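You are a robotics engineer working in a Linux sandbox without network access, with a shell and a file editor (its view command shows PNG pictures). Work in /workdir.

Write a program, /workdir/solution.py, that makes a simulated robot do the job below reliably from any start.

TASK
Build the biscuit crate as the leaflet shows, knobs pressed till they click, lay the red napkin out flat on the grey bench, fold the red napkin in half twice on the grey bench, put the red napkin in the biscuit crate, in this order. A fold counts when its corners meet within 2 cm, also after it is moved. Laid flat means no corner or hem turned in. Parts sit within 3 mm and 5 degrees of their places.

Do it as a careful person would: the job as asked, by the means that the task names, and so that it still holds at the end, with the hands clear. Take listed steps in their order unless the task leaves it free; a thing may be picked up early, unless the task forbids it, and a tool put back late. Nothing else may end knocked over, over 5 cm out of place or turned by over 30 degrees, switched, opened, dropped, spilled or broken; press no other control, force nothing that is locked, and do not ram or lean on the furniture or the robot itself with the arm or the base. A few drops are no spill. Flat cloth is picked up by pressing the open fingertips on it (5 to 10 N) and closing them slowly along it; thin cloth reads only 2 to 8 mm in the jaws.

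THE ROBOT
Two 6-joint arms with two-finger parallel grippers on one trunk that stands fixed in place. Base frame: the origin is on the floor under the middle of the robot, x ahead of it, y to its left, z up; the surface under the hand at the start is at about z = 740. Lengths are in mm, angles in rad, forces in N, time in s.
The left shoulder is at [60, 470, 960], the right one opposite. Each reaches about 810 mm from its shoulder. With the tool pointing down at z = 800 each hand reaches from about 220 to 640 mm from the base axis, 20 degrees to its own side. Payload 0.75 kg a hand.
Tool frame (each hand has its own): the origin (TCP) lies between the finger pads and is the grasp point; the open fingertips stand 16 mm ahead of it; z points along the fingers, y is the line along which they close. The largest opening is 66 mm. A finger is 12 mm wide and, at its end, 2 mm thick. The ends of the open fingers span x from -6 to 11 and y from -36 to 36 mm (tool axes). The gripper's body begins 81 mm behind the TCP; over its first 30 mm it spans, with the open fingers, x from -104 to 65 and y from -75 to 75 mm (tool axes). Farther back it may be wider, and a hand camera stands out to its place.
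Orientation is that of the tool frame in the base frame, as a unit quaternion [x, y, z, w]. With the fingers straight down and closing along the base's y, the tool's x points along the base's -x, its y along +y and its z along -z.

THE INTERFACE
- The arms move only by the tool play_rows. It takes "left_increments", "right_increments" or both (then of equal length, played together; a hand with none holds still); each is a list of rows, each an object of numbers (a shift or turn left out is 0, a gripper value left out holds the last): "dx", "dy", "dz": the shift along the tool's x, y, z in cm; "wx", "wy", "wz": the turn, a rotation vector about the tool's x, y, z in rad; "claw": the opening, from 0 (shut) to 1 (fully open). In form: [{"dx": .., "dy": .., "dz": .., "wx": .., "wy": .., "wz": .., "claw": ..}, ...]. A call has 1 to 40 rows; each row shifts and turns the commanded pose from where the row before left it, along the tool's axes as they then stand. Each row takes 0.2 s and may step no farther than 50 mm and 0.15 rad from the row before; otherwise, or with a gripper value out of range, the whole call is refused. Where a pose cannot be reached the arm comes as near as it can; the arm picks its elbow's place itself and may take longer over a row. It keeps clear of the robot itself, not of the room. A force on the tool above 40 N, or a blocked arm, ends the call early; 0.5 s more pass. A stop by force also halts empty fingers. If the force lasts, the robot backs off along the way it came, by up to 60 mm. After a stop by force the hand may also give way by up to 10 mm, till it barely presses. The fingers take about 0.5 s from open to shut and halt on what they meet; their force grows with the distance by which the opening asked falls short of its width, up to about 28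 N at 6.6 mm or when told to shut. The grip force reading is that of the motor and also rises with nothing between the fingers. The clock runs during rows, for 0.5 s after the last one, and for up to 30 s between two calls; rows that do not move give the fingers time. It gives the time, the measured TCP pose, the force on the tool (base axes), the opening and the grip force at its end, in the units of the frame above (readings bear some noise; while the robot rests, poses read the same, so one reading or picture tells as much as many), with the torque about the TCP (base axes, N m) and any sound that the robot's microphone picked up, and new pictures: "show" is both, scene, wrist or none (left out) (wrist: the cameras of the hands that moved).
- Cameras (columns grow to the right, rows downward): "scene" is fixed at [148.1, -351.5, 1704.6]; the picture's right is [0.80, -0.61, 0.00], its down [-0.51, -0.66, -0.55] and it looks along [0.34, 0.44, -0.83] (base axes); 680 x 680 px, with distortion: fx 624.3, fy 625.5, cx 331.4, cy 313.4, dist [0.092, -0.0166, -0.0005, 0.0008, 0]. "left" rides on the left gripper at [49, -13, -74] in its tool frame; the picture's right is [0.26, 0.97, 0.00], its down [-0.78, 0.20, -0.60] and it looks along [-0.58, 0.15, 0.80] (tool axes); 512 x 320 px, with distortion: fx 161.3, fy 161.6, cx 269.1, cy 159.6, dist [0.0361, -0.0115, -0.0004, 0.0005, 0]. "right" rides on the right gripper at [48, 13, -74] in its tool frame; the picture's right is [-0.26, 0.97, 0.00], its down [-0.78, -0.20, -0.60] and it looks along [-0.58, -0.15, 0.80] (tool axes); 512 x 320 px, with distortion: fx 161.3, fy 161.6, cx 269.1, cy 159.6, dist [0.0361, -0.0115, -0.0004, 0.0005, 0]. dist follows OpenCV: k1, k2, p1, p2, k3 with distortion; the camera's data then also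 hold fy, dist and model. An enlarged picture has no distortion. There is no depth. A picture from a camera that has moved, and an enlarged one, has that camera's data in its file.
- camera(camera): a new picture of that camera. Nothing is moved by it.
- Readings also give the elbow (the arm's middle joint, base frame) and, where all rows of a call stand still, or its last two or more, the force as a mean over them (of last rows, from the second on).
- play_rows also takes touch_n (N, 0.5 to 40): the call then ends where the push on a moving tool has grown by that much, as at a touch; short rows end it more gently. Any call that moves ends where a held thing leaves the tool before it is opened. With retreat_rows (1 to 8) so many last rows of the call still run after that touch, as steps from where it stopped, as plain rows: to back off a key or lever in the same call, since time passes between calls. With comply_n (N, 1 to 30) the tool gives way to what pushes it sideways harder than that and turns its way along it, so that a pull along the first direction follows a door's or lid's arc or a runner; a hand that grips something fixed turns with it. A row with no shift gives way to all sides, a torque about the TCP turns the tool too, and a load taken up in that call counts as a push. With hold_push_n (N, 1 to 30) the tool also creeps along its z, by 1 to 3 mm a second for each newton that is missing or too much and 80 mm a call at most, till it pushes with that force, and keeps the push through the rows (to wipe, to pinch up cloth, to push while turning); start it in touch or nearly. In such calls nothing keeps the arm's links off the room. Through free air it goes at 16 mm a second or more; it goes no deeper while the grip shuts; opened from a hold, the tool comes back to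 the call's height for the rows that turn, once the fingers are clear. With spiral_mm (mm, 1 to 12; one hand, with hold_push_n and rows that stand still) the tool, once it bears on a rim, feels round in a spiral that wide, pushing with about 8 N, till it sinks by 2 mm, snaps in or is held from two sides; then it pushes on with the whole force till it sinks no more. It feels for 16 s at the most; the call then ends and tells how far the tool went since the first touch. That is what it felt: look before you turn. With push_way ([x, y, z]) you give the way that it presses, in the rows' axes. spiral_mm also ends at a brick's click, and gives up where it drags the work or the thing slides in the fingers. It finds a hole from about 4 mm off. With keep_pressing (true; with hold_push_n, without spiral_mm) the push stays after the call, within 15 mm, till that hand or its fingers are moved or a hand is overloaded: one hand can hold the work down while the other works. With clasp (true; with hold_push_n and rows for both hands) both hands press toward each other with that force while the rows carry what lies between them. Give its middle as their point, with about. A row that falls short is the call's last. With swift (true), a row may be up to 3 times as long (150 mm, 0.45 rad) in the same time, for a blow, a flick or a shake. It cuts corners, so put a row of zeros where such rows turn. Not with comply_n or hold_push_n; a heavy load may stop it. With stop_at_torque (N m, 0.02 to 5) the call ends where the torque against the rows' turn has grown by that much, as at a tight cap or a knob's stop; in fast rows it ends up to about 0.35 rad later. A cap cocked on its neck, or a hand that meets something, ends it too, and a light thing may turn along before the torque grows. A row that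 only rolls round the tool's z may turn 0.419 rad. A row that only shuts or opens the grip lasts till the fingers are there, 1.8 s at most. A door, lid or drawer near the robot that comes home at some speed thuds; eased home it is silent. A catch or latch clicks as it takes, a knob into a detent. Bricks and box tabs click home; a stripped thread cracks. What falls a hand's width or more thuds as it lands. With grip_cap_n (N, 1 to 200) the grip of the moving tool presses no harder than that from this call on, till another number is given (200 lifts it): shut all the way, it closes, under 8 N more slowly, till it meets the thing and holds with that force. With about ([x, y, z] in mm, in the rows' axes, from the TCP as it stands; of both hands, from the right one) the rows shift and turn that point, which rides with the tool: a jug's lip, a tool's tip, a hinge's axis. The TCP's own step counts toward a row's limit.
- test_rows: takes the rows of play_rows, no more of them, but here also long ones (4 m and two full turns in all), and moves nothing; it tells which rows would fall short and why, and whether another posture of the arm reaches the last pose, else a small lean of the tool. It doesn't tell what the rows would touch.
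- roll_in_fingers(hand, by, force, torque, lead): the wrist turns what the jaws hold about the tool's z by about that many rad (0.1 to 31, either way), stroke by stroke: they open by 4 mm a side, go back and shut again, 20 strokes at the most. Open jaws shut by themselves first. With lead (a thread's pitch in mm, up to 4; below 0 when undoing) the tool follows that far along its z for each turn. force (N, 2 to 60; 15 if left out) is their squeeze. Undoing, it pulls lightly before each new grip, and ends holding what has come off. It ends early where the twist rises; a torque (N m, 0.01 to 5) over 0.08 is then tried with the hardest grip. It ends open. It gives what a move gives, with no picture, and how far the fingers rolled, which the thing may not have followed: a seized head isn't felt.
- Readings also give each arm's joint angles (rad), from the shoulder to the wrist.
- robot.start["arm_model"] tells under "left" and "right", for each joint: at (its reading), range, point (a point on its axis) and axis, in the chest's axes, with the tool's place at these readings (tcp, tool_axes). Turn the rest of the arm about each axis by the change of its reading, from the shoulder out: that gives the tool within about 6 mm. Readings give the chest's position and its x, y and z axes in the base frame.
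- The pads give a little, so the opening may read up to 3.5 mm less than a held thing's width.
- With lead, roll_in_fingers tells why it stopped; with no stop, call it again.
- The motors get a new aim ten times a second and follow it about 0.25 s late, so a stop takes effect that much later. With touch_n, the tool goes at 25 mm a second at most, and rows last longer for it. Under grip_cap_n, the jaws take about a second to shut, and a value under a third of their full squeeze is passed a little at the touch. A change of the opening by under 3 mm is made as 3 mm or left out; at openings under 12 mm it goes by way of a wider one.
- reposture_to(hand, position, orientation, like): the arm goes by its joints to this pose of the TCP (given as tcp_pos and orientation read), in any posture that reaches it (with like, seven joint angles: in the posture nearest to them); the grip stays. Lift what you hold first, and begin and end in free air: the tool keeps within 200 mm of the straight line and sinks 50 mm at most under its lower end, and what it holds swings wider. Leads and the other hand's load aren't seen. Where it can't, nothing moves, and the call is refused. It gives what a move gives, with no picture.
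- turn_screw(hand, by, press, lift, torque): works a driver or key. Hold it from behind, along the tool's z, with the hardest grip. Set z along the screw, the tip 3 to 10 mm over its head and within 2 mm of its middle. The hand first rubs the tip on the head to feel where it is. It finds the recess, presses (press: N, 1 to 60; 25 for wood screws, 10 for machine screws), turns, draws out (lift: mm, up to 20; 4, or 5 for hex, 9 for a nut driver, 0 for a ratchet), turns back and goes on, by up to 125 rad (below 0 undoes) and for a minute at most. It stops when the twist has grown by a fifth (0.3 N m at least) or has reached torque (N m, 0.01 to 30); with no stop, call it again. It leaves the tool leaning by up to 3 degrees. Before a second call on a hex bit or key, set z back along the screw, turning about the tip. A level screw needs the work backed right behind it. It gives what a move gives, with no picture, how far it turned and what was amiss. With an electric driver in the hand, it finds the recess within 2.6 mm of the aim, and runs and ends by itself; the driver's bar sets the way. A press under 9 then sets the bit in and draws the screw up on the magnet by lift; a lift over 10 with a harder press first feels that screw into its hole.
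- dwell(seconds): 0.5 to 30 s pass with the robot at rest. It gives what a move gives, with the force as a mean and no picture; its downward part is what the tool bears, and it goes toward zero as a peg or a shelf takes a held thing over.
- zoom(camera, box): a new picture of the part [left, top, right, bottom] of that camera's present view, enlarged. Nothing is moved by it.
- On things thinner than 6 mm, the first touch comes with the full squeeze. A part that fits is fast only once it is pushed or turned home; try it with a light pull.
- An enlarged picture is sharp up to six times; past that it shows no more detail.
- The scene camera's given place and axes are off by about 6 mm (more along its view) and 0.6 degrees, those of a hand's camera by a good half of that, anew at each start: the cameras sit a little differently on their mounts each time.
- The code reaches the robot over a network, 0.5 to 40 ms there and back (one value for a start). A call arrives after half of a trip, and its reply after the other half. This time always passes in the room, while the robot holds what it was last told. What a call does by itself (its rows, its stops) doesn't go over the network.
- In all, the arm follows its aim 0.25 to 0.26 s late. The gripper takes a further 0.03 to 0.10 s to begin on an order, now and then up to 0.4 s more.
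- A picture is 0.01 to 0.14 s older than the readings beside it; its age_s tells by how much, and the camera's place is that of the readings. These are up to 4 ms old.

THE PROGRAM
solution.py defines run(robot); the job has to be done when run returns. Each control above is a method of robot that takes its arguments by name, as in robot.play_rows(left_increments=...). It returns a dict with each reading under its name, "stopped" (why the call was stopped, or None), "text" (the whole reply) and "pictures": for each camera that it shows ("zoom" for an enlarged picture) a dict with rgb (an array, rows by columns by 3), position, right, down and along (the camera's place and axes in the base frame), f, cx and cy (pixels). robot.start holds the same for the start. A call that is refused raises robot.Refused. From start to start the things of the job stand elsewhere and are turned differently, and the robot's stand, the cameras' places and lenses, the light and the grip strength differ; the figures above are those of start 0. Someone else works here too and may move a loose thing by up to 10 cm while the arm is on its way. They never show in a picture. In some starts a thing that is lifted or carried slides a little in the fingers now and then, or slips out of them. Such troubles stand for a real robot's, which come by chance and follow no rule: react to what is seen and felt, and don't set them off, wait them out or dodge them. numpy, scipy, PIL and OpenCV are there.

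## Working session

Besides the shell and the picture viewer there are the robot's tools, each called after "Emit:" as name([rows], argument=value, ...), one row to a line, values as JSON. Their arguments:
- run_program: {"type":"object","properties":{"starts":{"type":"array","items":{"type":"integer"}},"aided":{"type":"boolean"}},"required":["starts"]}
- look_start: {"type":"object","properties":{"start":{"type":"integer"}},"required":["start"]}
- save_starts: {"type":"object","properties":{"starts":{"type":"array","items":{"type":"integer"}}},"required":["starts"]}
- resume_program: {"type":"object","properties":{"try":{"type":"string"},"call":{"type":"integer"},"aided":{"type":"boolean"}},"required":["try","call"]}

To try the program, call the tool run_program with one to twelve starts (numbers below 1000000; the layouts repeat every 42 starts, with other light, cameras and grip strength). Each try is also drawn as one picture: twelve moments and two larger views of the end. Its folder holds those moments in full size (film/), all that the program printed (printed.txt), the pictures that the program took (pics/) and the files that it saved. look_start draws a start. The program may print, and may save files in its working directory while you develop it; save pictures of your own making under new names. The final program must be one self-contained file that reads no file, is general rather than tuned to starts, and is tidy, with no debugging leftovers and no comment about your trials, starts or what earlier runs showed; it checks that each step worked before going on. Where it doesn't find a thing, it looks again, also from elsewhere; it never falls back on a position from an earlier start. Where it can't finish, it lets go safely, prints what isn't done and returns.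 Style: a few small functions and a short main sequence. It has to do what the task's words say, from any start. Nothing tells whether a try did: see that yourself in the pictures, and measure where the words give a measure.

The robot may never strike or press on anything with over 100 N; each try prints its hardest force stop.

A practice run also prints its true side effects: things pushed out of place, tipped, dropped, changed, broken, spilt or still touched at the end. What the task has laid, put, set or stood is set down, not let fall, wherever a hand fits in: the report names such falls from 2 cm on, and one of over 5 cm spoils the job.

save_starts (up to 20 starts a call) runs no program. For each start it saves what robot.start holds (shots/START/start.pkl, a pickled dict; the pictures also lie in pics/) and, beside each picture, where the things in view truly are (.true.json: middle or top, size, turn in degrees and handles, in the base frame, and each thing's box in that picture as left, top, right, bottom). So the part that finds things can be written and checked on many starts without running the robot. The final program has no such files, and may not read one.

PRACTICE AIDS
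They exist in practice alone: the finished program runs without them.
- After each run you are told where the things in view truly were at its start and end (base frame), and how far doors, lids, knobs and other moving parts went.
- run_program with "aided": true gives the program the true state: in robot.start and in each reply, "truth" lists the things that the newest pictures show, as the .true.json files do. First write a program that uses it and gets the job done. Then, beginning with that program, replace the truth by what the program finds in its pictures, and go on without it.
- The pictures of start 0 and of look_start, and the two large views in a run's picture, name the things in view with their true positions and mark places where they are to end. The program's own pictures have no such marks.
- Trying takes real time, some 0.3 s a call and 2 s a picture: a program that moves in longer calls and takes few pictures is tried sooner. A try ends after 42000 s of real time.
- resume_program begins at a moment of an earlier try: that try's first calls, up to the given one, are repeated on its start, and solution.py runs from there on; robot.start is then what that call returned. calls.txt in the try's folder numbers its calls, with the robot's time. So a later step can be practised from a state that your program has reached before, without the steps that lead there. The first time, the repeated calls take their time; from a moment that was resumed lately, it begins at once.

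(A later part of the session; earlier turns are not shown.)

```bash
cd /workdir && cat lib/m_hold.py; ls runs/168_start122 | grep -E 'round|curl|shut'; ls runs/168_start124 | grep -E 'round|curl|shut'; ls runs/168_start111 | grep -E 'round|curl|shut|ahead'; cat exp/w3.py tmp/pp.py; ls exp
```

```text
# ---------------------------------------------------------------- holding the napkin
# A stance is a tool pose as six numbers that can be blended: the place of the fingertips,
# the hand's lean (a level rotation vector) and its turn about the upright (degrees).

TIPS = frame([3.75, 0, TIP])             # the middle of the fingers' ends, in the tool's frame
HOVER = BENCH + 115
BRINK = 256.0                            # fingertips are set down beyond this, clear of the bench's edge
LEANS = np.arange(-0.72, 0.73, 0.08)
DEPTH = 30.0                             # how much of a single hem a hand takes
GRIPS = {1: 2.0, 2: 2.3}                 # the opening that holds so many layers without creasing them


def side_of(arm):
    return 1 if arm.side == "left" else -1


def tipped(toward, angle):
    """The lean that takes the hand's body toward a level direction."""
    return angle * np.cross(Z, toward)[:2]


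def posed(stance):
    return frame(stance[:3], rotation([*stance[3:5], 0]) @ pointing_down(stance[5])) @ inv(TIPS)


def within_roll(arm, point, yaw, limit=180):
    """The turn about the upright as the wrist has to reach it, with the hand at a point."""
    waist = heading(point - arm.shoulder)
    return waist + np.clip(wrap(yaw - waist), -limit, limit)


def stance_of(arm):
    axes, point = arm.goal[:3, :3], (arm.goal @ TIPS)[:3, 3]
    lean = unit(np.cross(-Z, axes[:, 2])) * np.arccos(np.clip(-axes[2, 2], -1, 1))
    return np.r_[point, lean[:2], within_roll(arm, point, heading(-rotation(-lean) @ axes[:, 0]))]


def moved(stance, by):
    return stance + np.r_[by, 0, 0, 0]


def eased(arm, stance):
    """The stance with the hand leaning back toward its shoulder as far as the arm needs."""
    def effort(tilt):
        q = arm.posture(posed(stance + tilt * back))
        return np.inf if q is None else strain(q) + 3 * tilt ** 2
    back = np.r_[0, 0, 0, np.cross(level(heading(stance[:3] - arm.shoulder)), Z)]
    return stance + min(np.arange(0, 1.4, 0.06), key=effort) * back


def holding(arm, point, inward, lean=(0, 0)):
    """A stance with the fingertips at a point and the inner finger toward a heading."""
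    return eased(arm, np.r_[point, lean, within_roll(arm, np.array(point), inward - 90 * arm.inner, 160)])


def at_height(arm, height):
    now = stance_of(arm)
    return eased(arm, moved(now, (BENCH + height - now[2]) * Z))


def unblocked(arms):
    """After a stop: cloth that shifts in the fingers is no reason to break off, but anything else is."""
    arm = next(iter(arms))
    if "left the tool" not in arm.stopped:
        raise Failed("a hand has met something")
    return arm


def glide(routes, step=14.0, rest=1, width=None, **options):
    """Takes one or both hands through their stances, in step with each other."""
    paths = {arm: [stance_of(arm)] for arm in routes}
    for stops in zip(*routes.values()):
        changes = [np.abs(stop - path[-1]) for stop, path in zip(stops, paths.values())]
        count = 1 + int(max(max(np.linalg.norm(d[:3]) / step, np.hypot(*d[3:5]) / 0.08, d[5] / 6) for d in changes))
        for stop, path in zip(stops, paths.values()):
            path += list(np.linspace(path[-1], stop, count + 1)[1:])
    paths = {arm: [posed(s) for s in path[1:] + path[-1:] * rest] for arm, path in paths.items()}
    while not play(paths, width, **options):
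        arm = unblocked(paths)
        done = np.argmin([np.linalg.norm(gap(arm.pose, T)[:3]) for T in paths[arm]])
        paths = {arm: path[done:] for arm, path in paths.items()}


def bear(arms, force):
    """Has the fingertips, which rest on something, press on it with this force."""
    aims = {}
    for arm in arms:
        start, arm.goal = arm.aim, shifted(arm.goal, (arm.pose[2, 3] - arm.goal[2, 3]) * Z)
        arm.aims([arm.goal], False)
        step = gap(start, arm.leaning(-force * Z))
        aims[arm] = [nudged(start, k * step) for k in (0, 0.25, 0.5, 0.75, 1, 1)]
    send({arm: [arm.goal] for arm in arms}, aims)


def come_near(stances, width):
    glide({arm: [moved(stance, 12 * Z)] for arm, stance in stances.items()}, width=width)
    for arm in stances:
        arm.settle()


def touch(stances):
    """Sets the fingertips down afresh, wherever they stand."""
    glide({arm: [moved(stance_of(arm), max(stance[2] + 7 - stance_of(arm)[2], 0) * Z), moved(stance, 7 * Z), moved(stance, -5 * Z)]
           for arm, stance in stances.items()}, 3, 2)


def lift_off(arms, height, **options):
    for arm in arms:
        arm.trim = np.zeros(6)
    glide({arm: [moved(stance_of(arm), k ** 1.6 * height * Z) for k in np.linspace(0.2, 1, 6)] for arm in arms}, rest=0, **options)


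def back_off(arms, height=100):
    glide({arm: [at_height(arm, max(height, stance_of(arm)[2] - BENCH))] for arm in arms}, 20, 0)


def footing(cell, arm, spot, inward, opening, inners=(1, -1), leans=LEANS, floor=0.0):
    """The easiest way to set both fingertips on the bench round a spot, in line with a heading:
    its cost, the stance, and which finger is ahead."""
    hand, ways = hand_points(opening), [(np.inf, None, 0)]
    for inner, lean in itertools.product(inners, leans if spot[0] - abs(level(inward)[0]) * opening / 2 > BRINK else ()):
        stance = np.r_[spot[:2], BENCH + floor + 2 + 5 * abs(lean), lean * level(inward)[:2], within_roll(arm, spot, inward - 90 * inner)]
        cost = 4 * lean ** 2 + column(arm, posed(stance), HOVER)[0]
        clear = all(between_hands(shifted(posed(stance), up * Z), cell.other(arm).goal) > 8 for up in (0, 55, 115))
        if cost < ways[-1][0] and clear and cell.room_over(apply(posed(stance), hand[hand[:, 2] < -5])) > 8:
            ways.append((cost, stance, inner))
    return ways[-1]


def tilted(arm, stance, slope):
    """The stance with the inner fingertip raised and the outer one lowered."""
    return stance + np.r_[0, 0, 0, tipped(-arm.inner * level(stance[5] + 90), slope), 0]


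def tip_height(arm, finger):
    """How high the inner (1) or the outer (-1) fingertip is."""
    return apply(arm.pose @ TIPS, finger * arm.inner * (arm.width / 2 + 1) * Y)[2]


def straddle(stances, opening, layers):
    """Presses the outer fingertip of each hand on the bench and the inner one on the cloth, having felt how high each is.
    Gives how much higher the inner one is set."""
    come_near(stances, opening)
    touch({arm: tilted(arm, stance, (3 + 0.7 * layers) / opening) for arm, stance in stances.items()})
    bench = {arm: tip_height(arm, -1) for arm in stances}
    stances = {arm: moved(stance, (bench[arm] - BENCH) * Z) for arm, stance in stances.items()}
    touch({arm: tilted(arm, stance, (0.7 * layers - 2.5) / opening) for arm, stance in stances.items()})
    rises = {arm: np.clip(tip_height(arm, 1) - bench[arm] + (0.7 if layers == 1 else -0.25), 0, 7) for arm in stances}
    touch({arm: tilted(arm, stance, rises[arm] / opening) for arm, stance in stances.items()})
    bear(stances, {1: 6, 2: 14}[layers])
    log('  straddle', *[np.array([bench[a] - BENCH, rises[a] - 0.7, tip_height(a, -1) - bench[a], tip_height(a, 1) - bench[a]]) for a in stances])
    return rises


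def set_jaws(arms, width, only=None):
    """Works the fingers, or only those of some hands, while the hands stay as they are.
    Cloth that shifts in the fingers may stop this and end the hands' push, which is then given again."""
    goals, aims = {arm: [arm.goal] for arm in arms}, {arm: arm.aim for arm in arms}
    hold = lambda rows, jaws: send(goals, {arm: [arm.aim] + [aims[arm]] * rows for arm in arms}, width, jaws, grip_cap_n=200)
    jaws = list(arms if only is None else only)
    for _ in range(3):
        if not jaws or hold(1, jaws):
            return
        log('   jaws stopped', width, [arm.width for arm in arms])
        hold(2, [])
        jaws = [arm for arm in jaws if abs(arm.width - max(width, 2)) > 3]


def gather(rises, opening, layers):
    """Nearly shuts each hand with both fingertips kept down, while it drifts toward the inner one."""
    starts = {arm: (tilted(arm, stance_of(arm), -rise / opening), arm.trim) for arm, rise in rises.items()}
    drift, narrowest, last = (0.25, 0.55 * opening, 14) if layers == 1 else (0.5, 10, 7)
    pose = lambda arm, w: posed(moved(tilted(arm, starts[arm][0], rises[arm] / max(w, narrowest)),
                                      (opening - w) * drift * arm.inner * level(starts[arm][0][5] + 90)))
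    for _ in range(4):
        widths = np.r_[np.arange(max(arm.width for arm in rises) - 4, last + 2, -4), last]
        for arm in rises:
            arm.trim = starts[arm][1]
        if play({arm: [pose(arm, w) for w in widths] for arm in rises}, widths, False, grip_cap_n=200) or "force" in arm.stopped:
            return


def clamp(arms, width):
    """Shuts the hands on the cloth. A fold that stands across the jaws is let loose once, so that it tips over."""
    set_jaws(arms, width)
    log('  clamp', [(arm.width, arm.squeeze) for arm in arms])
    for arm in arms:
        if arm.width > max(width, 2) + 4:
            log('  JAM', arm.side, arm.width)
            set_jaws(arms, min(arm.width + 5, OPENING), [arm])
            set_jaws(arms, width, [arm])


def nip(stances, opening, layers):
    """Presses the open fingertips on the cloth and shuts them slowly, so that a ridge rises between them."""
    come_near(stances, opening)
    touch(stances)
    bear(stances, 6)
    for width in np.arange(opening - 4, 12, -4):
        set_jaws(stances, width)
    clamp(stances, GRIPS[layers])
    w = [arm.width for arm in stances] #D
    lift_off(stances, 30, grip_cap_n=2 + 3 * layers)
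    log('  PINCHED', w, [arm.width for arm in stances], [arm.squeeze for arm in stances])


def scoop(cell, hems, depth=DEPTH, layers=1, inners=None, leans=None):
    """Takes the napkin by a place on its edge for each hand (given with the heading into the cloth): one finger pins it,
    the other slides in over the bench and pushes the edge up against the first. False if an edge is not there."""
    opening = min(depth + 16, OPENING)

    def plan(arm, point, inners):
        inward = hems[arm][1]
        spot = point + (depth + 1 - opening / 2) * level(inward)
        cost, stance, arm.inner = footing(cell, arm, spot, inward, opening, inners, leans[arm] if leans else LEANS)
        log('  plan', arm.side, cost, stance, arm.inner)
        return stance

    stances = {arm: plan(arm, hems[arm][0], [inners[arm]] if inners else (1, -1)) for arm in hems}
    if any(stance is None for stance in stances.values()):
        return False
    for arm, stance in stances.items():
        swing_over(arm, posed(stance), HOVER)
    glide({arm: [moved(stance, 55 * Z)] for arm, stance in stances.items()}, 20, 2, OPENING)
    edges = {arm: look_with(cell, arm, hem[0], 60).edge(*hem) for arm, hem in hems.items()}
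    log('  edges', *hems.values(), *edges.values())
    stances = {arm: None if edge is None else plan(arm, edge, [arm.inner]) for arm, edge in edges.items()}
    if any(stance is None for stance in stances.values()):
        back_off(hems)
        return False
    gather(straddle(stances, opening, layers), opening, layers)
    peek(hems, 'g', 28)
    if layers == 1:
        clamp(hems, GRIPS[1])
    else:    # a tighter grip than is needed tangles the layers
        bear(hems, 6)
        clamp(hems, 3.9)
        set_jaws(hems, GRIPS[2], [arm for arm in hems if arm.squeeze < 1])
    w = [arm.width for arm in hems] #D
    lift_off(hems, 24, grip_cap_n=2 + 3 * layers)
    log('  SCOOPED', depth, w, [arm.width for arm in hems], [arm.squeeze for arm in hems])
    peek(hems, 'up')
    return True


def pluck(cell, arm, spot, floor=0.0):
    """Pinches the napkin up from above. False if the hand cannot get there."""
    ways = (footing(cell, arm, spot, inward, 34, floor=floor) for inward in cell.chance.uniform(0, 180, 4))
    _, stance, arm.inner = min(ways, key=lambda way: way[0])
    if stance is None:
        return False
    swing_over(arm, posed(stance), HOVER + 10 * floor)
    nip({arm: stance}, 34, 1)
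    return True


def got_hold(*arms):
    """Whether each of the hands feels cloth between its fingers. If not, they let go."""
    if all(arm.squeeze > 0.25 for arm in arms):
        return True
    let_go(*arms)
    return False


def let_go(*arms):
    """Opens the hands just over the bench, so that what they hold springs out flat."""
    if any(stance_of(arm)[2] > BENCH + 45 for arm in arms):
        glide({arm: [at_height(arm, 28)] for arm in arms}, 10)
    any(play({arm: [arm.goal] * 3 for arm in arms}, 60, grip_cap_n=200) for _ in range(2))
    back_off(arms)


def roll_out(arms, ahead, far, opening=50.0, clear=100):
    """Opens the hands low over the bench while the rear finger goes on toward a heading and tips the held hem over."""
    shares, paths = np.array([0.1, 0.25, 0.45, 0.7, 1, 1]), {}
    widths = 5 + (opening - 5) * np.minimum(1.5 * shares, 1)
    for arm in arms:
        front = arm.goal[:3, 1] * (arm.goal[:3, 1] @ level(ahead)) * [1, 1, 0]
        paths[arm] = [posed(eased(arm, moved(stance_of(arm), k * (far * level(ahead) + 6 * Z) + w / 2 * front))) for k, w in zip(shares, widths)]
    while not play(paths, widths, grip_cap_n=200):
        unblocked(arms)
        paths, widths = {arm: path[-3:] for arm, path in paths.items()}, widths[-3:]
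    back_off(arms, clear)


def slide(routes, force=1.5):
    """Sets the shut fingertips of one or both hands on the napkin, and draws it along through their stances."""
    for arm, route in routes.items():
        swing_over(arm, posed(route[0]), HOVER)
    firsts = {arm: route[0] for arm, route in routes.items()}
    come_near(firsts, 0)
    touch(firsts)
    bear(routes, force)
    glide({arm: [moved(stance, (stance_of(arm)[2] - route[0][2]) * Z) for stance in route[1:]] for arm, route in routes.items()}, 7)
    lift_off(routes, 40)
    back_off(routes)


def stroke(stances, hover=HOVER):
    """Smooths corners down, given a stance on the tip of each: the shut fingertips come out along the diagonal and sink on to the tip."""
    at = lambda arm, back, up: moved(stances[arm], back * arm.inner * level(stances[arm][5] + 90) + up * Z)
    for arm in stances:
        swing_over(arm, posed(at(arm, 42, 0)), hover)
    come_near({arm: at(arm, 42, 0) for arm in stances}, 0)
    glide({arm: [at(arm, back, up) for back, up in ((42, 6), (22, 4), (8, 1), (4, -2))] for arm in stances}, 5)
    lift_off(stances, 40)
    back_off(stances, hover - BENCH)
p1293_roundr.jpg
p1298_curledr.jpg
p1300_shutr.jpg
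p1166_roundr.jpg
p1171_curledr.jpg
p1173_shutr.jpg
p1747_roundr.jpg
p1752_curledr.jpg
p1754_shutr.jpg
ahead1533.pkl
p1568_roundr.jpg
p1573_curledr.jpg
p1575_shutr.jpg


def run(robot):
    robot = Spy(robot); next_params()
    cell = restore(robot, '/workdir/runs/' + P['from'], P.get('call')); L, R = cell.arms
    cell.room_over = relief(cell.things)
    try:
        exec(open("/workdir/exp/" + P["do"]).read(), {**globals(), **locals()})
    except Failed as e:
        log('FAILED', e); print('FAILED', e)
import json,sys
base=json.loads(sys.argv[1]); json.dump([{**base,**json.loads(a)} for a in sys.argv[2:]],open('/workdir/tmp/params.json','w'))
asm.py
cl.py
cl2.py
cloth.py
d_all.py
d_away.py
d_b.py
d_c.py
d_close.py
d_e.py
d_f2.py
d_f3.py
d_f4.py
d_f5.py
d_g.py
d_in.py
d_k.py
d_l.py
d_m.py
d_n.py
d_o.py
d_p.py
d_p1.py
d_p2.py
d_s.py
d_sc.py
d_t.py
d_u.py
d_v.py
d_w.py
e1.py
e10.py
e2.py
e3.py
e4.py
e5.py
e6.py
e7.py
e8.py
e9.py
f1.py
f2.py
fp.py
fs.py
ft.py
full.py
g1.py
n1.py
n10.py
n11.py
n12.py
n13.py
n14.py
n2.py
n3.py
n4.py
n5.py
n6.py
n7.py
n8.py
n9.py
prelude.py
r1.py
r2.py
r3.py
r4.py
s1.py
s2.py
s3.py
s4.py
s5.py
s6.py
s7.py
s8.py
t1.py
u0.py
u1.py
u2.py
u3.py
u4.py
u5.py
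v1.py
w1.py
w2.py
w3.py
wr.py
x_f0.py
x_f1.py
x_f2.py
x_iron.py
z.py
z1.py
z2.py
z3.py
zz.py
```

```bash
cd /workdir && python3 show.py 420 runs/168_start111/p1568_roundr.jpg runs/168_start111/p1573_curledr.jpg runs/168_start111/p1575_shutr.jpg runs/168_start124/p1166_roundr.jpg runs/168_start124/p1171_curledr.jpg runs/168_start124/p1173_shutr.jpg runs/168_start122/p1293_roundr.jpg runs/168_start122/p1298_curledr.jpg runs/168_start122/p1300_shutr.jpg; cat show.py; for d in 165_start64 165_start72 166_start85 166_start96; do echo == $d; grep -E 'NAP|BENCH END' runs/$d/log.txt | grep -B1 -A2 'NAP loose' | cut -c1-140; grep 'BENCH END' runs/$d/log.txt; done
```

```text
(1344, 2100)
import sys, glob
from PIL import Image, ImageDraw
# show.py width file... : packs pictures in rows, scaled to a height
H=int(sys.argv[1]); W=1400
ims=[]
for f in sys.argv[2:]:
    i=Image.open(f).convert('RGB')
    if '_s_' in f: i=i.crop((130,130,600,600))
    k=min(H/i.height, W/i.width); i=i.resize((int(i.width*k),int(i.height*k)),Image.LANCZOS)
    ImageDraw.Draw(i).text((3,3),'/'.join(f.split('/')[-2:])[4:-4],fill=(0,0,255)); ims.append(i)
x=y=0; pos=[]
for i in ims:
    if x+i.width>W: x=0;y+=H
    pos.append((x,y)); x+=i.width
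M=Image.new('RGB',(max(p[0]+i.width for p,i in zip(pos,ims)),y+H))
for p,i in zip(pos,ims): M.paste(i,p)
M.save('/workdir/tmp/m.jpg',quality=88); print(M.size)
== 165_start64
1686 #1144    NAP laid4 [[371, -604, 749], [371, -613, 746], [368, -616, 737], [363, -598, 722]] 0.28 754.00
1698 #1152    NAP loose [[371, -604, 749], [371, -613, 746], [368, -616, 743], [362, -593, 740]] 0.28 754.00
1703 #1154    NAP curled [[383, -547, 794], [383, -548, 799], [380, -551, 798], [370, -558, 774]] 0.25 799.00
1708 #1158    NAP shut [[385, -545, 792], [385, -545, 797], [382, -546, 796], [371, -554, 773]] 0.24 797.00
1634 #1113 BENCH END -580.00 0.34
== 165_start72
1544 #1073    NAP laid4 [[361, -611, 753], [371, -605, 722], [374, -613, 743], [368, -614, 751]] 0.27 762.00
1555 #1081    NAP loose [[360, -611, 755], [371, -605, 740], [374, -612, 752], [367, -614, 755]] 0.27 762.00
1560 #1083    NAP curled [[370, -538, 795], [380, -557, 789], [384, -553, 792], [378, -539, 794]] 0.24 795.00
1566 #1087    NAP shut [[373, -541, 798], [382, -553, 787], [386, -549, 791], [381, -543, 798]] 0.24 798.00
--
2337 #1525    NAP laid4 [[364, -612, 740], [365, -595, 742], [361, -609, 758], [362, -613, 739]] 0.26 759.00
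2349 #1533    NAP loose [[364, -612, 742], [365, -595, 742], [360, -611, 755], [361, -613, 741]] 0.26 759.00
2354 #1535    NAP curled [[372, -555, 792], [370, -557, 780], [367, -538, 796], [371, -556, 792]] 0.23 796.00
2360 #1539    NAP shut [[373, -551, 791], [372, -554, 779], [371, -542, 799], [372, -552, 791]] 0.23 799.00
1491 #1042 BENCH END -581.50 0.30
2285 #1494 BENCH END -581.50 0.30
== 166_start85
1492 #1060    NAP laid4 [[383, -605, 738], [383, -604, 726], [370, -611, 751], [378, -617, 749]] 0.27 760.00
1503 #1068    NAP loose [[383, -605, 743], [383, -608, 743], [370, -611, 751], [378, -617, 749]] 0.27 760.00
1508 #1070    NAP curled [[390, -556, 788], [391, -557, 788], [381, -538, 798], [388, -541, 799]] 0.24 799.00
1509 #1074    NAP shut [[391, -552, 787], [391, -553, 787], [381, -541, 801], [389, -546, 803]] 0.24 803.00
--
2297 #1530    NAP laid4 [[380, -616, 740], [378, -613, 748], [370, -610, 756], [375, -608, 724]] 0.26 763.00
2308 #1538    NAP loose [[380, -615, 748], [377, -613, 749], [371, -611, 756], [374, -611, 745]] 0.26 763.00
2313 #1540    NAP curled [[389, -551, 796], [386, -541, 794], [381, -539, 796], [383, -556, 793]] 0.24 796.00
2314 #1544    NAP shut [[389, -550, 795], [386, -544, 797], [382, -542, 799], [383, -551, 790]] 0.24 799.00
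1443 #1031 BENCH END -587.50 0.37
2248 #1501 BENCH END -587.50 0.37
== 166_start96
2074 #1423    NAP laid4 [[366, -614, 735], [367, -609, 750], [374, -608, 748], [362, -609, 737]] 0.26 761.00
2086 #1431    NAP loose [[365, -614, 742], [366, -611, 746], [374, -609, 747], [360, -611, 742]] 0.26 761.00
2091 #1433    NAP curled [[376, -552, 796], [375, -540, 799], [385, -545, 793], [371, -552, 797]] 0.24 799.00
2097 #1437    NAP shut [[378, -549, 795], [378, -540, 800], [386, -545, 794], [373, -548, 796]] 0.24 800.00
--
2854 #1876    NAP laid4 [[356, -604, 752], [360, -608, 726], [360, -612, 740], [364, -612, 747]] 0.27 757.00
2866 #1884    NAP loose [[355, -607, 747], [358, -612, 742], [360, -614, 743], [363, -614, 744]] 0.26 757.00
2871 #1886    NAP curled [[367, -538, 793], [370, -554, 792], [372, -552, 797], [375, -543, 796]] 0.24 797.00
2876 #1890    NAP shut [[368, -542, 795], [372, -551, 791], [373, -548, 796], [375, -547, 801]] 0.24 801.00
2007 #1380 BENCH END -580.00 0.37
2803 #1845 BENCH END -580.00 0.36
```

View /workdir/tmp/m.jpg

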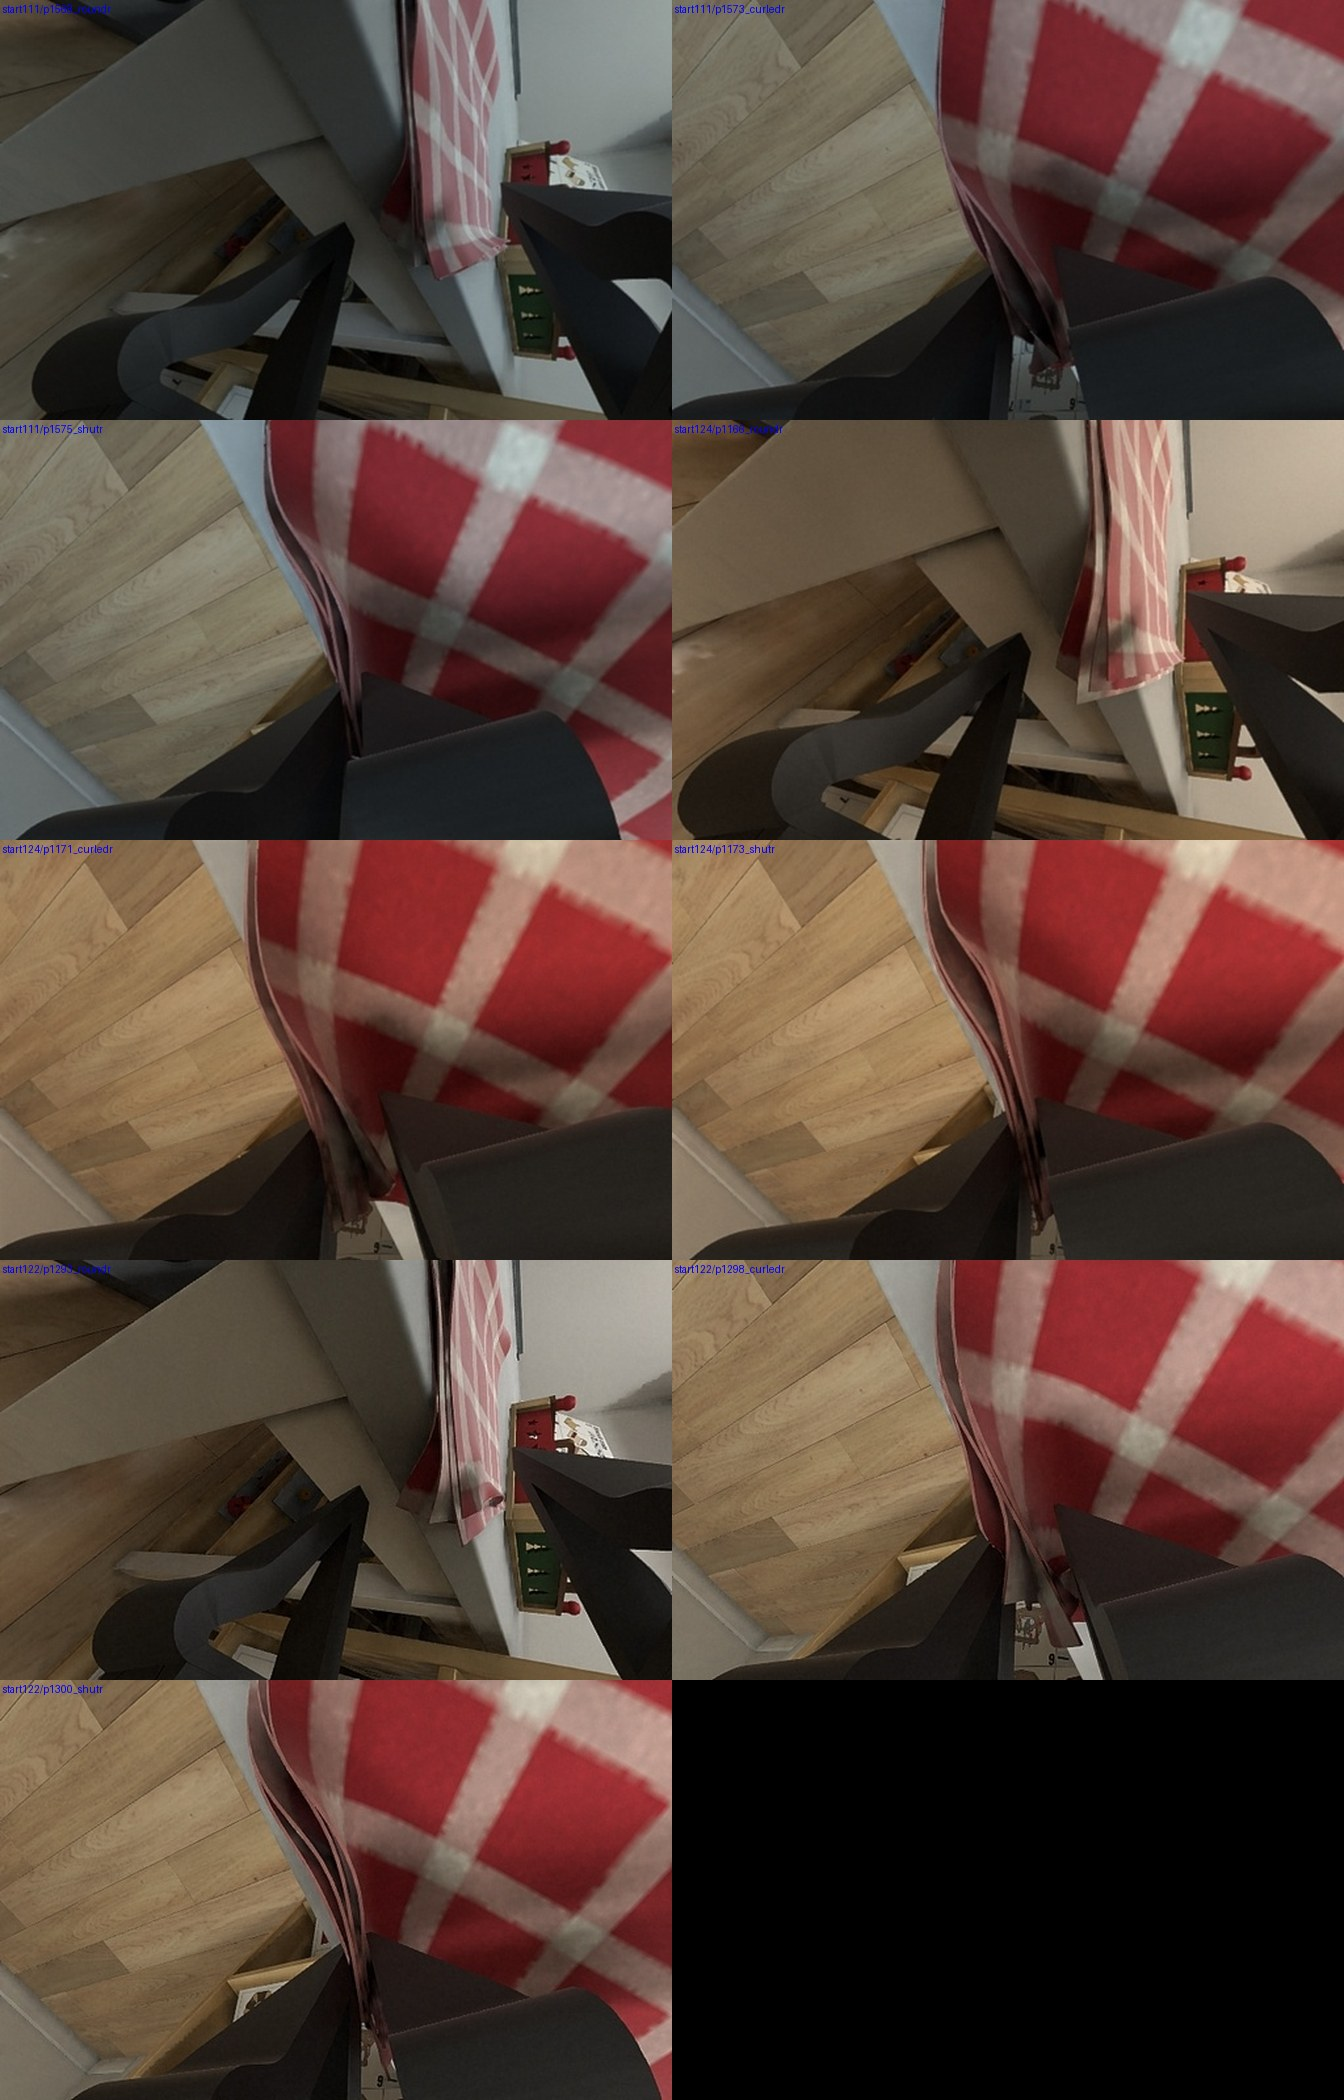

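```bash
cd /workdir && python3 tmp/st2.py 165,166 | cut -c1-120; grep -n "spot = end" runs/16[5678]_start{48,84,105}/solution.py 2>/dev/null | cut -c1-170; ls -d runs/15[0-9]_* runs/16[0-4]_* | awk -F_ '!s[$1]++' | while read d; do echo $d $(date -u -r $d/calls.txt +%H:%M) $(head -1 $d/log.txt | cut -c1-12) $(tail -1 $d/log.txt | cut -c1-12); done; cat tmp/params.json
```

```text
165_48    -8  -6  -8   1 | -7  -4  -8   2 | -6  -4 | 22   8   0 |-10   9  18 | 37
165_48    -6   2  -2   1 | -6   2  -1   1 | -5   1 | 16   4  -0 | -4  -0  12 | 24 | 16  -2  -0 | -0  -4  10 | 19
165_50     5  11   8   0 |  8  10  10  -1 |  6  11 |  3   2  -1 |  1   2   6 | 13 |  3   1  -0 |  1   1   6 | 14
165_53   -11   2  -6   2 |-10   2  -5   1 |-11  -2 | -8  -7   6 |-28   1  12 | 35
165_53    -3   1  -8   0 | -4   1  -6  -1 | -6  -1 |  4  -2   8 |-22  -6  12 | 28
165_57     1   1   4   3 |  1   1   5   2 |  0   2 | 10   7   0 |  0   6  16 | 18 | 11   4   1 |  2   5  14 | 16
165_57    -2   2   3   1 | -1   3   4   0 | -2   3 |  7   2   2 | -4   4  16 | 18 |  6   0   1 |  0   2   2 |  6
165_60     2   1   6   1 |  2   2   7   1 | -3  -1 | 16  10   8 | -2   4  16 | 22 | 22   3   3 |  6   0   7 | 24
165_60   -11 -10  -8   4 |-11  -9  -8   5 | -9 -10 | 22   2   0 | -8  -1  25 | 40
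165_64    12   0  13 -19 | 12   0  13 -21 |  9   1 |  4   6  14 | -2  14  11 | 19 |  6   3   7 |  0  13   9 | 17
165_64    -9   3   1   3 | -8   3   1   4 | -7   3 | 22  18  -2 |  0  10   4 | 31
165_66    -1  -1  -2   2 | -1   0  -1   2 | -1   0 | 12   9   2 |  6   8  10 | 15 | 14   5   2 |  9   5   8 | 15
165_72     2   3   5  -3 |  3   4   4  -5 |  2   2 | -5  -3  14 |-11  -3  14 | 19 | -4  -2  10 |-12  -2  10 | 16
165_72     1   1   8   5 |  2   2   9   4 |  0   2 |-10  15   2 | -5   5  22 | 24 | -6  17   2 | -4   2  16 | 21
165_79   -12   1 -12  18 |-12   1  -9  14 |-13  -1 | 30  20   8 | -2  -4  14 | 42
166_100   -9  -4 -11   0 |-10  -3 -11   0 | -7  -2 |  4  -1  14 |-22  19  25 | 40
166_100   -9   2  -2   2 | -8   3  -2   2 | -8   0 | 17   1  -0 |  4   1   8 | 21 | 16  -5   0 |  2  -3   0 | 21
166_101    3   0   7   1 |  3   1   8   0 |  3   1 | -4  -6   0 | -2  -2   6 |  9
166_104   -0   2  -3   2 |  0   2  -2   1 |  1   2 |  8   3   6 |-10   8  18 | 23 | 10   0   0 |  0   5  12 | 16
166_84   -10   0  -3   2 | -9   2  -3   2 |-11  -2 | 12   5   5 | -8   4  21 | 25 | 12  -4   0 | -6   2   8 | 20
166_84    -1  13  -0   3 |  0  13   1   2 | -1   8 |  6  -1   2 |-16  -5  14 | 26 |  4  -2   2 |-20  -2  12 | 26
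166_85    -4   3   4   4 | -2   4   5   3 | -4   3 | -4  -6  20 |-13  -4  22 | 27 |  1 -12   6 |-10 -10  10 | 17
166_85     4   5   8   1 |  5   4   9  -1 |  4   2 | -2   2   8 |-16   3  19 | 26 | -0   2   6 | -8   2  14 | 17
166_86     8  -2   9   2 |  8  -1  10   2 | 10   1 |  1  10   0 | -4   4  10 | 16 |  6   6   1 | -4   3   7 | 12
166_86   -12   1  -5  21 |-12   3  -3  16 |-11   1 | 16  16  -0 |-10  14  18 | 31
166_87   -15  -9 -10   1 |-13  -3 -11   1 |-12  -2 | -5  16  16 |-14  42  17 | 51
166_87    -7   4  -5   2 | -7   5  -3   3 |-10  -1 | 43  10   2 | 27  12  16 | 49
166_91     3  -1   6   2 |  4   0   5   2 |-12  -9 | 19  26  -2 | -2  26  26 | 40 | 30   3  -1 | 18   8   5 | 38
166_91    -2   1  -1   2 | -2   1  -1   1 | -4  -1 | 11   2   0 |-16   6   5 | 28
166_96    -6   3  -1   1 | -6   3  -2  -2 | -5   1 |  6  10   8 | -2   8   8 | 15 |  8   8   7 |  1   8   6 | 15
166_96     2   3   3   2 |  1   3   4   1 |  0   2 |  1   7  12 |-10   6  12 | 18 |  4   4   5 | -8   6  10 | 15
[-3.1  1.  -0.1  2.2 -2.6  1.8  0.6  1.3 -3.6  0.3  8.7  5.9  4.8 -6.6  6.2 14.6 26.8  8.3  1.6  2.7 -1.6  2.2  8.8 18.3
[ 6.5  4.4  6.5  6.   6.5  3.8  6.5  5.6  6.1  3.8 11.7  8.   5.9 10.   9.6  5.9 10.5  8.7  5.7  3.1  8.1  5.   4.   6.3
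runs/168_start105/solution.py:2334:        spot = end + side * (2.3 * X - 20 * across)    # a little askew, since the inner layer gains on the outer one in the second fol
runs/150_start13 00:00 0 #0 PARA 1174 #888
runs/151_start13 00:00 0 #0 PARA 1160 #876
runs/152_start13 00:00 0 #0 PARA 1160 #876
runs/153_start13 00:00 0 #0 PARA 1213 #897 FA
runs/154_start13 00:00 0 #0 PARA 1135 #851
runs/155_start13 00:00 0 #0 PARA 1277 #941 FA
runs/156_start13 00:00 0 #0 PARA 1208 #898 FA
runs/157_start13 00:00 0 #0 PARA 1282 #942 ST
runs/158_start45 00:00 4 #5 surv 2120 #1441 F
runs/159_start78 00:00 0 #0 PARA 1305 #989 NE
runs/160_start78 00:00 0 #0 PARA 1324 #988 NE
runs/161_start78 00:00 0 #0 PARA 1325 #988 NE
runs/162_start78 00:00 0 #0 PARA 1322 #992 NE
runs/163_start78 00:00 0 #0 PARA 1328 #992 NE
runs/164_start78 00:00 0 #0 PARA 1328 #992 NE
[]
```

```bash
cd /workdir && sed -n '405,424p' runs/168_start117/log.txt | cut -c1-200; cat lib/n_flat.py
```

```text
1001 #818   clamp [(2.4, 1.4)]
1002 #819   SCOOPED 30.00 [2.4] [2.4] [2.5]
1018 #825    NAP hung [[326, -206, 783], [308, -108, 908], [294, -148, 1168], [376, -167, 924]] 0.09 1199.00
1027 #828    NAP kite [[439, -146, 744], [412, 81, 748], [550, 208, 857], [546, -46, 741]] 0.35 872.00
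1031 #831 KITE 366.02 [ 442. -136.  741.] [(0.15, 200)] flanks 1 hems 1
1031 #831 take best 5.58 right (array([437.4, 102.9, 741. ]), -68.00000000029206)
1031 #831   plan right 4.41 [440.4  95.4 745.2   0.2  -0.6 202. ] 1
1037 #834   edges (array([437.4, 102.9, 741. ]), -68.00000000029206) [438.7  99.6 741. ]
1037 #834   plan right 4.22 [441.7  92.2 745.2   0.2  -0.6 202. ] 1
1050 #840   straddle [2.6 1.2 0.  1.6]
1054 #842   clamp [(2.4, 2.7)]
1056 #843   SCOOPED 30.00 [2.4] [2.4] [2.8]
1056 #843 lay out 269.00 [-75, -80]
1063 #845    STOP play_rows stopped in row 18 (right hand): the held thing left the tool; the commanded pose is now the measured one
1065 #846    STOP play_rows stopped in row 5 (left hand): the held thing left the tool; the commanded pose is now the measured one
1066 #848    NAP hang2 [[427, 171, 17], [317, 222, 10], [140, 87, 70], [197, 233, 1]] 0.29 76.00
1104 #869 RETRY stow_napkin the napkin is not to be seen
1111 #875    best fit [0.64]
1111 #875 crate 0 0.64 [ 0.1 -0.  -0.1]
1111 #875 move [-3.   1.3 -0.5]


# ---------------------------------------------------------------- laying the napkin flat

MIDDLE = np.array([450, 0, BENCH + 1])   # where the napkin is laid out and folded
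SPAN = SIDE - 2 * DEPTH + 2              # how far apart the hands are when they hold the two ends of a hem


def by_corner(T):
    """The places on a corner's two hems where it can be taken, each with the heading into the cloth."""
    return [(apply(T, (DEPTH - 1) * hem), heading(T[:3, :3] @ inward)) for hem, inward in ((X, Y), (Y, X))]


def hardship(cell, arm, hem, inners=(1, -1)):
    return footing(cell, arm, hem[0] + (DEPTH / 2 - 7) * level(hem[1]), hem[1], DEPTH + 16, inners)[0]


def take_best(cell, offers, depth=DEPTH):
    """Of offers (cost, arm, place on the napkin's edge), takes the one that is easiest. Gives the arm, or None."""
    offers = sorted(((cost + cell.chance.uniform(0, 0.7) + 5 * sum(np.linalg.norm(hem[0] - spot) < 25 for spot in cell.missed), arm, hem)
                     for cost, arm, hem in offers), key=lambda offer: offer[0])
    rated = [(cost + hardship(cell, arm, hem), arm, hem) for cost, arm, hem in offers[:24]]
    cost, arm, hem = min(rated, key=lambda offer: offer[0], default=(np.inf, None, None))
    log('take best', cost, arm and arm.side, hem)
    if cost < 9:
        taken = scoop(cell, {arm: hem}, depth) and got_hold(arm)
        cell.missed = [] if taken else cell.missed[-3:] + [hem[0]]
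        return arm if taken else None


def corner_offers(corners, arms):
    return [(50 * max(differs - 0.13, 0), arm, hem) for differs, T in corners for hem in by_corner(T) for arm in arms]


def rim_offers(look, arms, away_from):
    """Places on the napkin's outline: the cheapest are those on a hem, far from a given point."""
    rim = look.rim()
    far = np.array([np.linalg.norm(point - away_from) for point, _, _ in rim])
    return [(4.5 - 2 * hemlike + (far.max() - d) / 30, arm, (point, inward)) for (point, inward, hemlike), d in zip(rim, far) for arm in arms]


def side_offers(look, tail, arm):
    """Places on the outline of the trailed napkin, about a third of a hem's length from its end."""
    for point, inward, hemlike in look.rim():
        far = np.linalg.norm(point - tail)
        if 80 < far < 150:
            yield abs(far - 112) / 25 + 4 * (1 - hemlike), arm, (point, inward)


def trail(arm, start, end, twist=0.0):
    """Lifts the napkin till it hangs free from one hand, and lowers it on a slope from one place to another,
    so that its lowest corner lies open behind."""
    start, end, now = np.r_[start, BENCH], np.r_[end, BENCH], stance_of(arm)
    x, y, facing = min(now[0], 590), now[1], now[5] + 90 * arm.inner
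    stops = [x, max(y, -400), BENCH + 200], [x, max(y, -380), BENCH + 445], [x, max(y, min(start[1], -190)), BENCH + 445]
    stances = [holding(arm, stop, facing) for stop in stops]
    arm.inner, inward = -side_of(arm), heading(start - end) + twist
    glide({arm: stances + [holding(arm, start + 445 * Z, inward)]}, 22, 5)
    nap(arm.robot, 'hung')
    glide({arm: [holding(arm, start + k * (end - start) + up * Z, inward) for k, up in ((0.25, 385), (0.6, 270), (1, 120))]})


def put_aside(cell):
    """Sees to it that the napkin is out of the crate's way, at the far right of the bench."""
    for _ in range(8):
        look = find_napkin(cell, (480, -270))
        nap(cell.robot, 'aside')
        log('in lane', np.sum(look.points[:, 0] < 535) * DOT ** 2, look.area)
        if np.sum(look.points[:, 0] < 535) * DOT ** 2 < 300:
            return
        arm = take_best(cell, corner_offers(look.corners(), [cell.right]) + rim_offers(look, [cell.right], look.points.mean(0)))
        if arm:
            trail(arm, (632, -215), (640, -410))
            let_go(arm)
    raise Failed("the napkin is in the crate's way")


def abreast(cell):
    """How each hand's inner finger has to point for the hands to stand side by side without twisting what they hold."""
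    turned = wrap(90 - heading(stance_of(cell.left) - stance_of(cell.right)))
    return {arm: np.clip(stance_of(arm)[5] + turned + 44 * side_of(arm), -146, 146) - 44 * side_of(arm) + 90 * arm.inner for arm in cell.arms}


def hands_apart(cell):
    return np.linalg.norm((stance_of(cell.left) - stance_of(cell.right))[:3])


def draw_out(cell, span, unsure=None):
    """Hangs the napkin from both hands in front of the bench, and draws it on to the bench over the edge, which wipes it open.
    A hand that may have either hem of its corner is turned toward the other hand."""
    inwards = {arm: -75 * side_of(arm) if arm is unsure else inward for arm, inward in abreast(cell).items()}
    route = lambda *stops: {arm: [holding(arm, [x, side_of(arm) * span / 2, BENCH + up], inward) for x, up in stops] for arm, inward in inwards.items()}
    log('lay out', span, [round(wrap(v)) for v in inwards.values()])
    back_off(cell.arms, 130)
    glide(route((380, 345), (210, 345)), 24, 2)
    nap(cell.robot, 'hang2')
    glide(route((210, 150), (260, 80)), 18)
    glide(route((400, 45), (540, 34), (602, 24)))


def lay_out(cell, span=SPAN, unsure=None):
    draw_out(cell, span, unsure)
    roll_out(cell.arms, 0, 24, 32)


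def by_the_tail(cell, other):
    """With the hem beside the opposite corner in the other hand, the napkin hangs with a neighbouring corner lowest.
    Drawn out, it shows that corner, and the other hand takes it. False if no corner lies open there."""
    log('span')
    draw_out(cell, min(hands_apart(cell) + 8, 300))
    nap(cell.robot, 'tri')
    let_go(other)
    for _ in range(2):
        look = look_over(cell, other, (400, 0))
        apex = look.points[np.argmin(look.points[:, 0])]
        near = [(differs, T) for differs, T in look.corners() if T[0, 3] < min(apex[0] + 45, 450)]
        log('apex', apex, [(round(d, 2), T[:2, 3].round()) for d, T in near])
        if take_best(cell, corner_offers(near, [other]) + (rim_offers(look, [other], apex + 400 * X) if apex[0] < 410 else [])):
            return True
    return False


def next_corner(cell, holder):
    """With one corner in a hand, trails the napkin over the bench and gets a neighbouring corner into the other hand.
    Where the first hand turns out to hold no corner, the other takes over by the trailing end. Gives the hand that was first, or None."""
    for _ in range(7):
        other, side = cell.other(holder), side_of(holder)
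        park(other)
        trail(holder, (320, -150 * side), (575, 205 * side), cell.chance.uniform(-40, 40))
        nap(cell.robot, 'kite')
        look, head = look_over(cell, other, (420, -20 * side), 210), stance_of(holder)[:3] * [1, 1, 0] + BENCH * Z
        if look.area < 0.1 * SIDE ** 2 or np.linalg.norm(look.points - head, axis=1).min() > 130:
            break
        tail = look.points[np.argmax((look.points - head) @ [-0.6, -0.8 * side, 0])]
        length, corners = np.linalg.norm(tail - head), [(c, np.linalg.norm(c[1][:3, 3] - head)) for c in look.corners()]
        flanks = [c for c, far in corners if c[0] < 0.165 and 170 < far < min(length - 70, 275)]
        log('KITE', length, tail, [(round(c[0], 2), round(far)) for c, far in corners], 'flanks', len(flanks), 'hems', 1)
        if length <= 335:
            offers = corner_offers([c for c, far in corners if far > 170], [other]) + rim_offers(look, [other], head + 100 * Z)
            if not any(take_best(cell, offers) for _ in range(2)):
                break
            let_go(holder)
            holder = other
        elif take_best(cell, corner_offers(flanks, [other])) or take_best(cell, side_offers(look, tail, other)) and by_the_tail(cell, other):
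            return holder
    let_go(holder)


def pluck_up(cell, look, floor=0.0, toward=None):
    """Pinches the napkin well inside its outline: anywhere, or as far as can be toward a heading. Gives the arm, or None."""
    inside = MAP[cv2.erode(np.uint8(look.mask), disc(22)) > 0]
    spots = inside if len(inside) else look.points
    spot = cell.chance.choice(spots) if toward is None else spots[np.argmax(spots @ level(toward))]
    arm = cell.left if spot[1] > 0 else cell.right
    return arm if pluck(cell, arm, spot, floor) and got_hold(arm) else None


def hem_hold(cell, arm, inner, look, corners, end, toward, inward):
    """Where a hand takes a hem by one end: next to a corner that lies open, or else well away from it.
    Gives a cost, whether it is next to the corner, and the place."""
    outline = look.outline()
    ways = [(4.0, False, (outline[np.argmin(np.linalg.norm(outline - end - 80 * unit(toward - end), axis=1))], inward))]
    for differs, T in corners:
        if np.linalg.norm(T[:3, 3] - end) < 50 and abs(wrap(heading(T[:, 0]) - inward, 90)) < 25:
            ways += [(25 * max(differs - 0.12, 0) + abs(wrap(hold[1] - inward)) / 90, True, hold) for hold in by_corner(T)]
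    return min(((cost + hardship(cell, arm, hold, [inner]), at_corner, hold) for cost, at_corner, hold in ways), key=lambda way: way[0])


def lay_anew(cell, look):
    """Takes a napkin that lies fairly open by its near or its far hem, and lays it out again."""
    box, corners, offers = look.box(), look.corners(), []
    for ends, inners in itertools.product((box[[3, 0]], box[[2, 1]]), ((-1, 1), (1, 1), (-1, -1))):
        inward = heading(box.mean(0) - ends.mean(0))
        costs, at_corners, holds = zip(*(hem_hold(cell, arm, inner, look, corners, *pair, inward)
                                         for arm, inner, pair in zip(cell.arms, inners, (ends, ends[::-1]))))
        if np.linalg.norm(holds[0][0] - holds[1][0]) > (218 if sum(inners) else 166):
            offers.append((sum(costs) + cell.chance.uniform(0, 2), all(at_corners), holds, inners))
    cost, by_corners, holds, inners = min(offers, key=lambda offer: offer[0], default=(np.inf, False, None, None))
    log('take hem', cost, by_corners, holds, inners, [round(o[0], 1) for o in offers], [(round(d, 2), T[:2, 3].round()) for d, T in corners])
    if cost > 16:
        open_up(cell, look)
    elif scoop(cell, dict(zip(cell.arms, holds)), inners=dict(zip(cell.arms, inners))) and got_hold(*cell.arms):
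        lay_out(cell, SPAN if by_corners else hands_apart(cell) + 6)


def open_up(cell, look):
    """Gets two neighbouring corners of a crumpled or folded napkin into the hands, and lays it out."""
    folded_twice = look.area < 0.33 * SIDE ** 2 and len(in_rows(look.squares(0.7))) > 10
    log('open up', folded_twice)
    holder = folded_twice and pluck_up(cell, look, toward=-45)
    holder = holder or take_best(cell, corner_offers(look.corners(), cell.arms) + rim_offers(look, cell.arms, look.points.mean(0)))
    holder = holder or pluck_up(cell, look)
    holder = holder and next_corner(cell, holder)
    if holder:
        lay_out(cell, unsure=holder)


def in_place(corners):
    """Whether the napkin lies about square to the robot, where both hands can take it by the middle."""
    return np.all(np.abs(corners.mean(0) - MIDDLE)[:2] < 40) and abs(heading(corners[1] - corners[0])) < 14


def smooth(cell, corners):
    """Strokes the corners of the open napkin down, two at a time."""
    for pair in (corners[[3, 0]], corners[[2, 1]]):
        stances = {}
        for arm, corner in zip(cell.arms, pair):
            _, stance, arm.inner = footing(cell, arm, corner, heading(corners.mean(0) - corner), 0)
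            stances.update({} if stance is None else {arm: stance})
        if stances:
            stroke(stances)


def best_look(cell, near):
    """A look at the napkin. Where it lies open but some squares are not to be seen, the left hand's camera looks too."""
    looks = [find_napkin(cell, near)]
    if 40 < len(looks[0].squares()) < 64:
        looks.append(look_over(cell, cell.left, looks[0].points.mean(0), 260))
        park(cell.left)
    return max(looks, key=lambda look: len(look.squares()))


def lay_flat(cell):
    """Works on the napkin, however it lies, till it is flat. Gives its corners."""
    near = (520, -150)
    while cell.has_time(400):
        look, near = best_look(cell, near), MIDDLE
        nap(cell.robot, 'round')
        if len(look.squares()) > 61 and in_place(look.box()):
            lies_flat(look) #D
            smooth(cell, look.box())
            look = best_look(cell, MIDDLE)
            nap(cell.robot, 'smooth')
            if lies_flat(look) and in_place(look.box()):
                checkpoint(cell, 'flat')
                return look.box()
        cell.layings = (cell.layings + 1) % 6 if look.area > 0.62 * SIDE ** 2 else 0
        (lay_anew if cell.layings else open_up)(cell, look)
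    raise Failed("the napkin is not laid flat")
```

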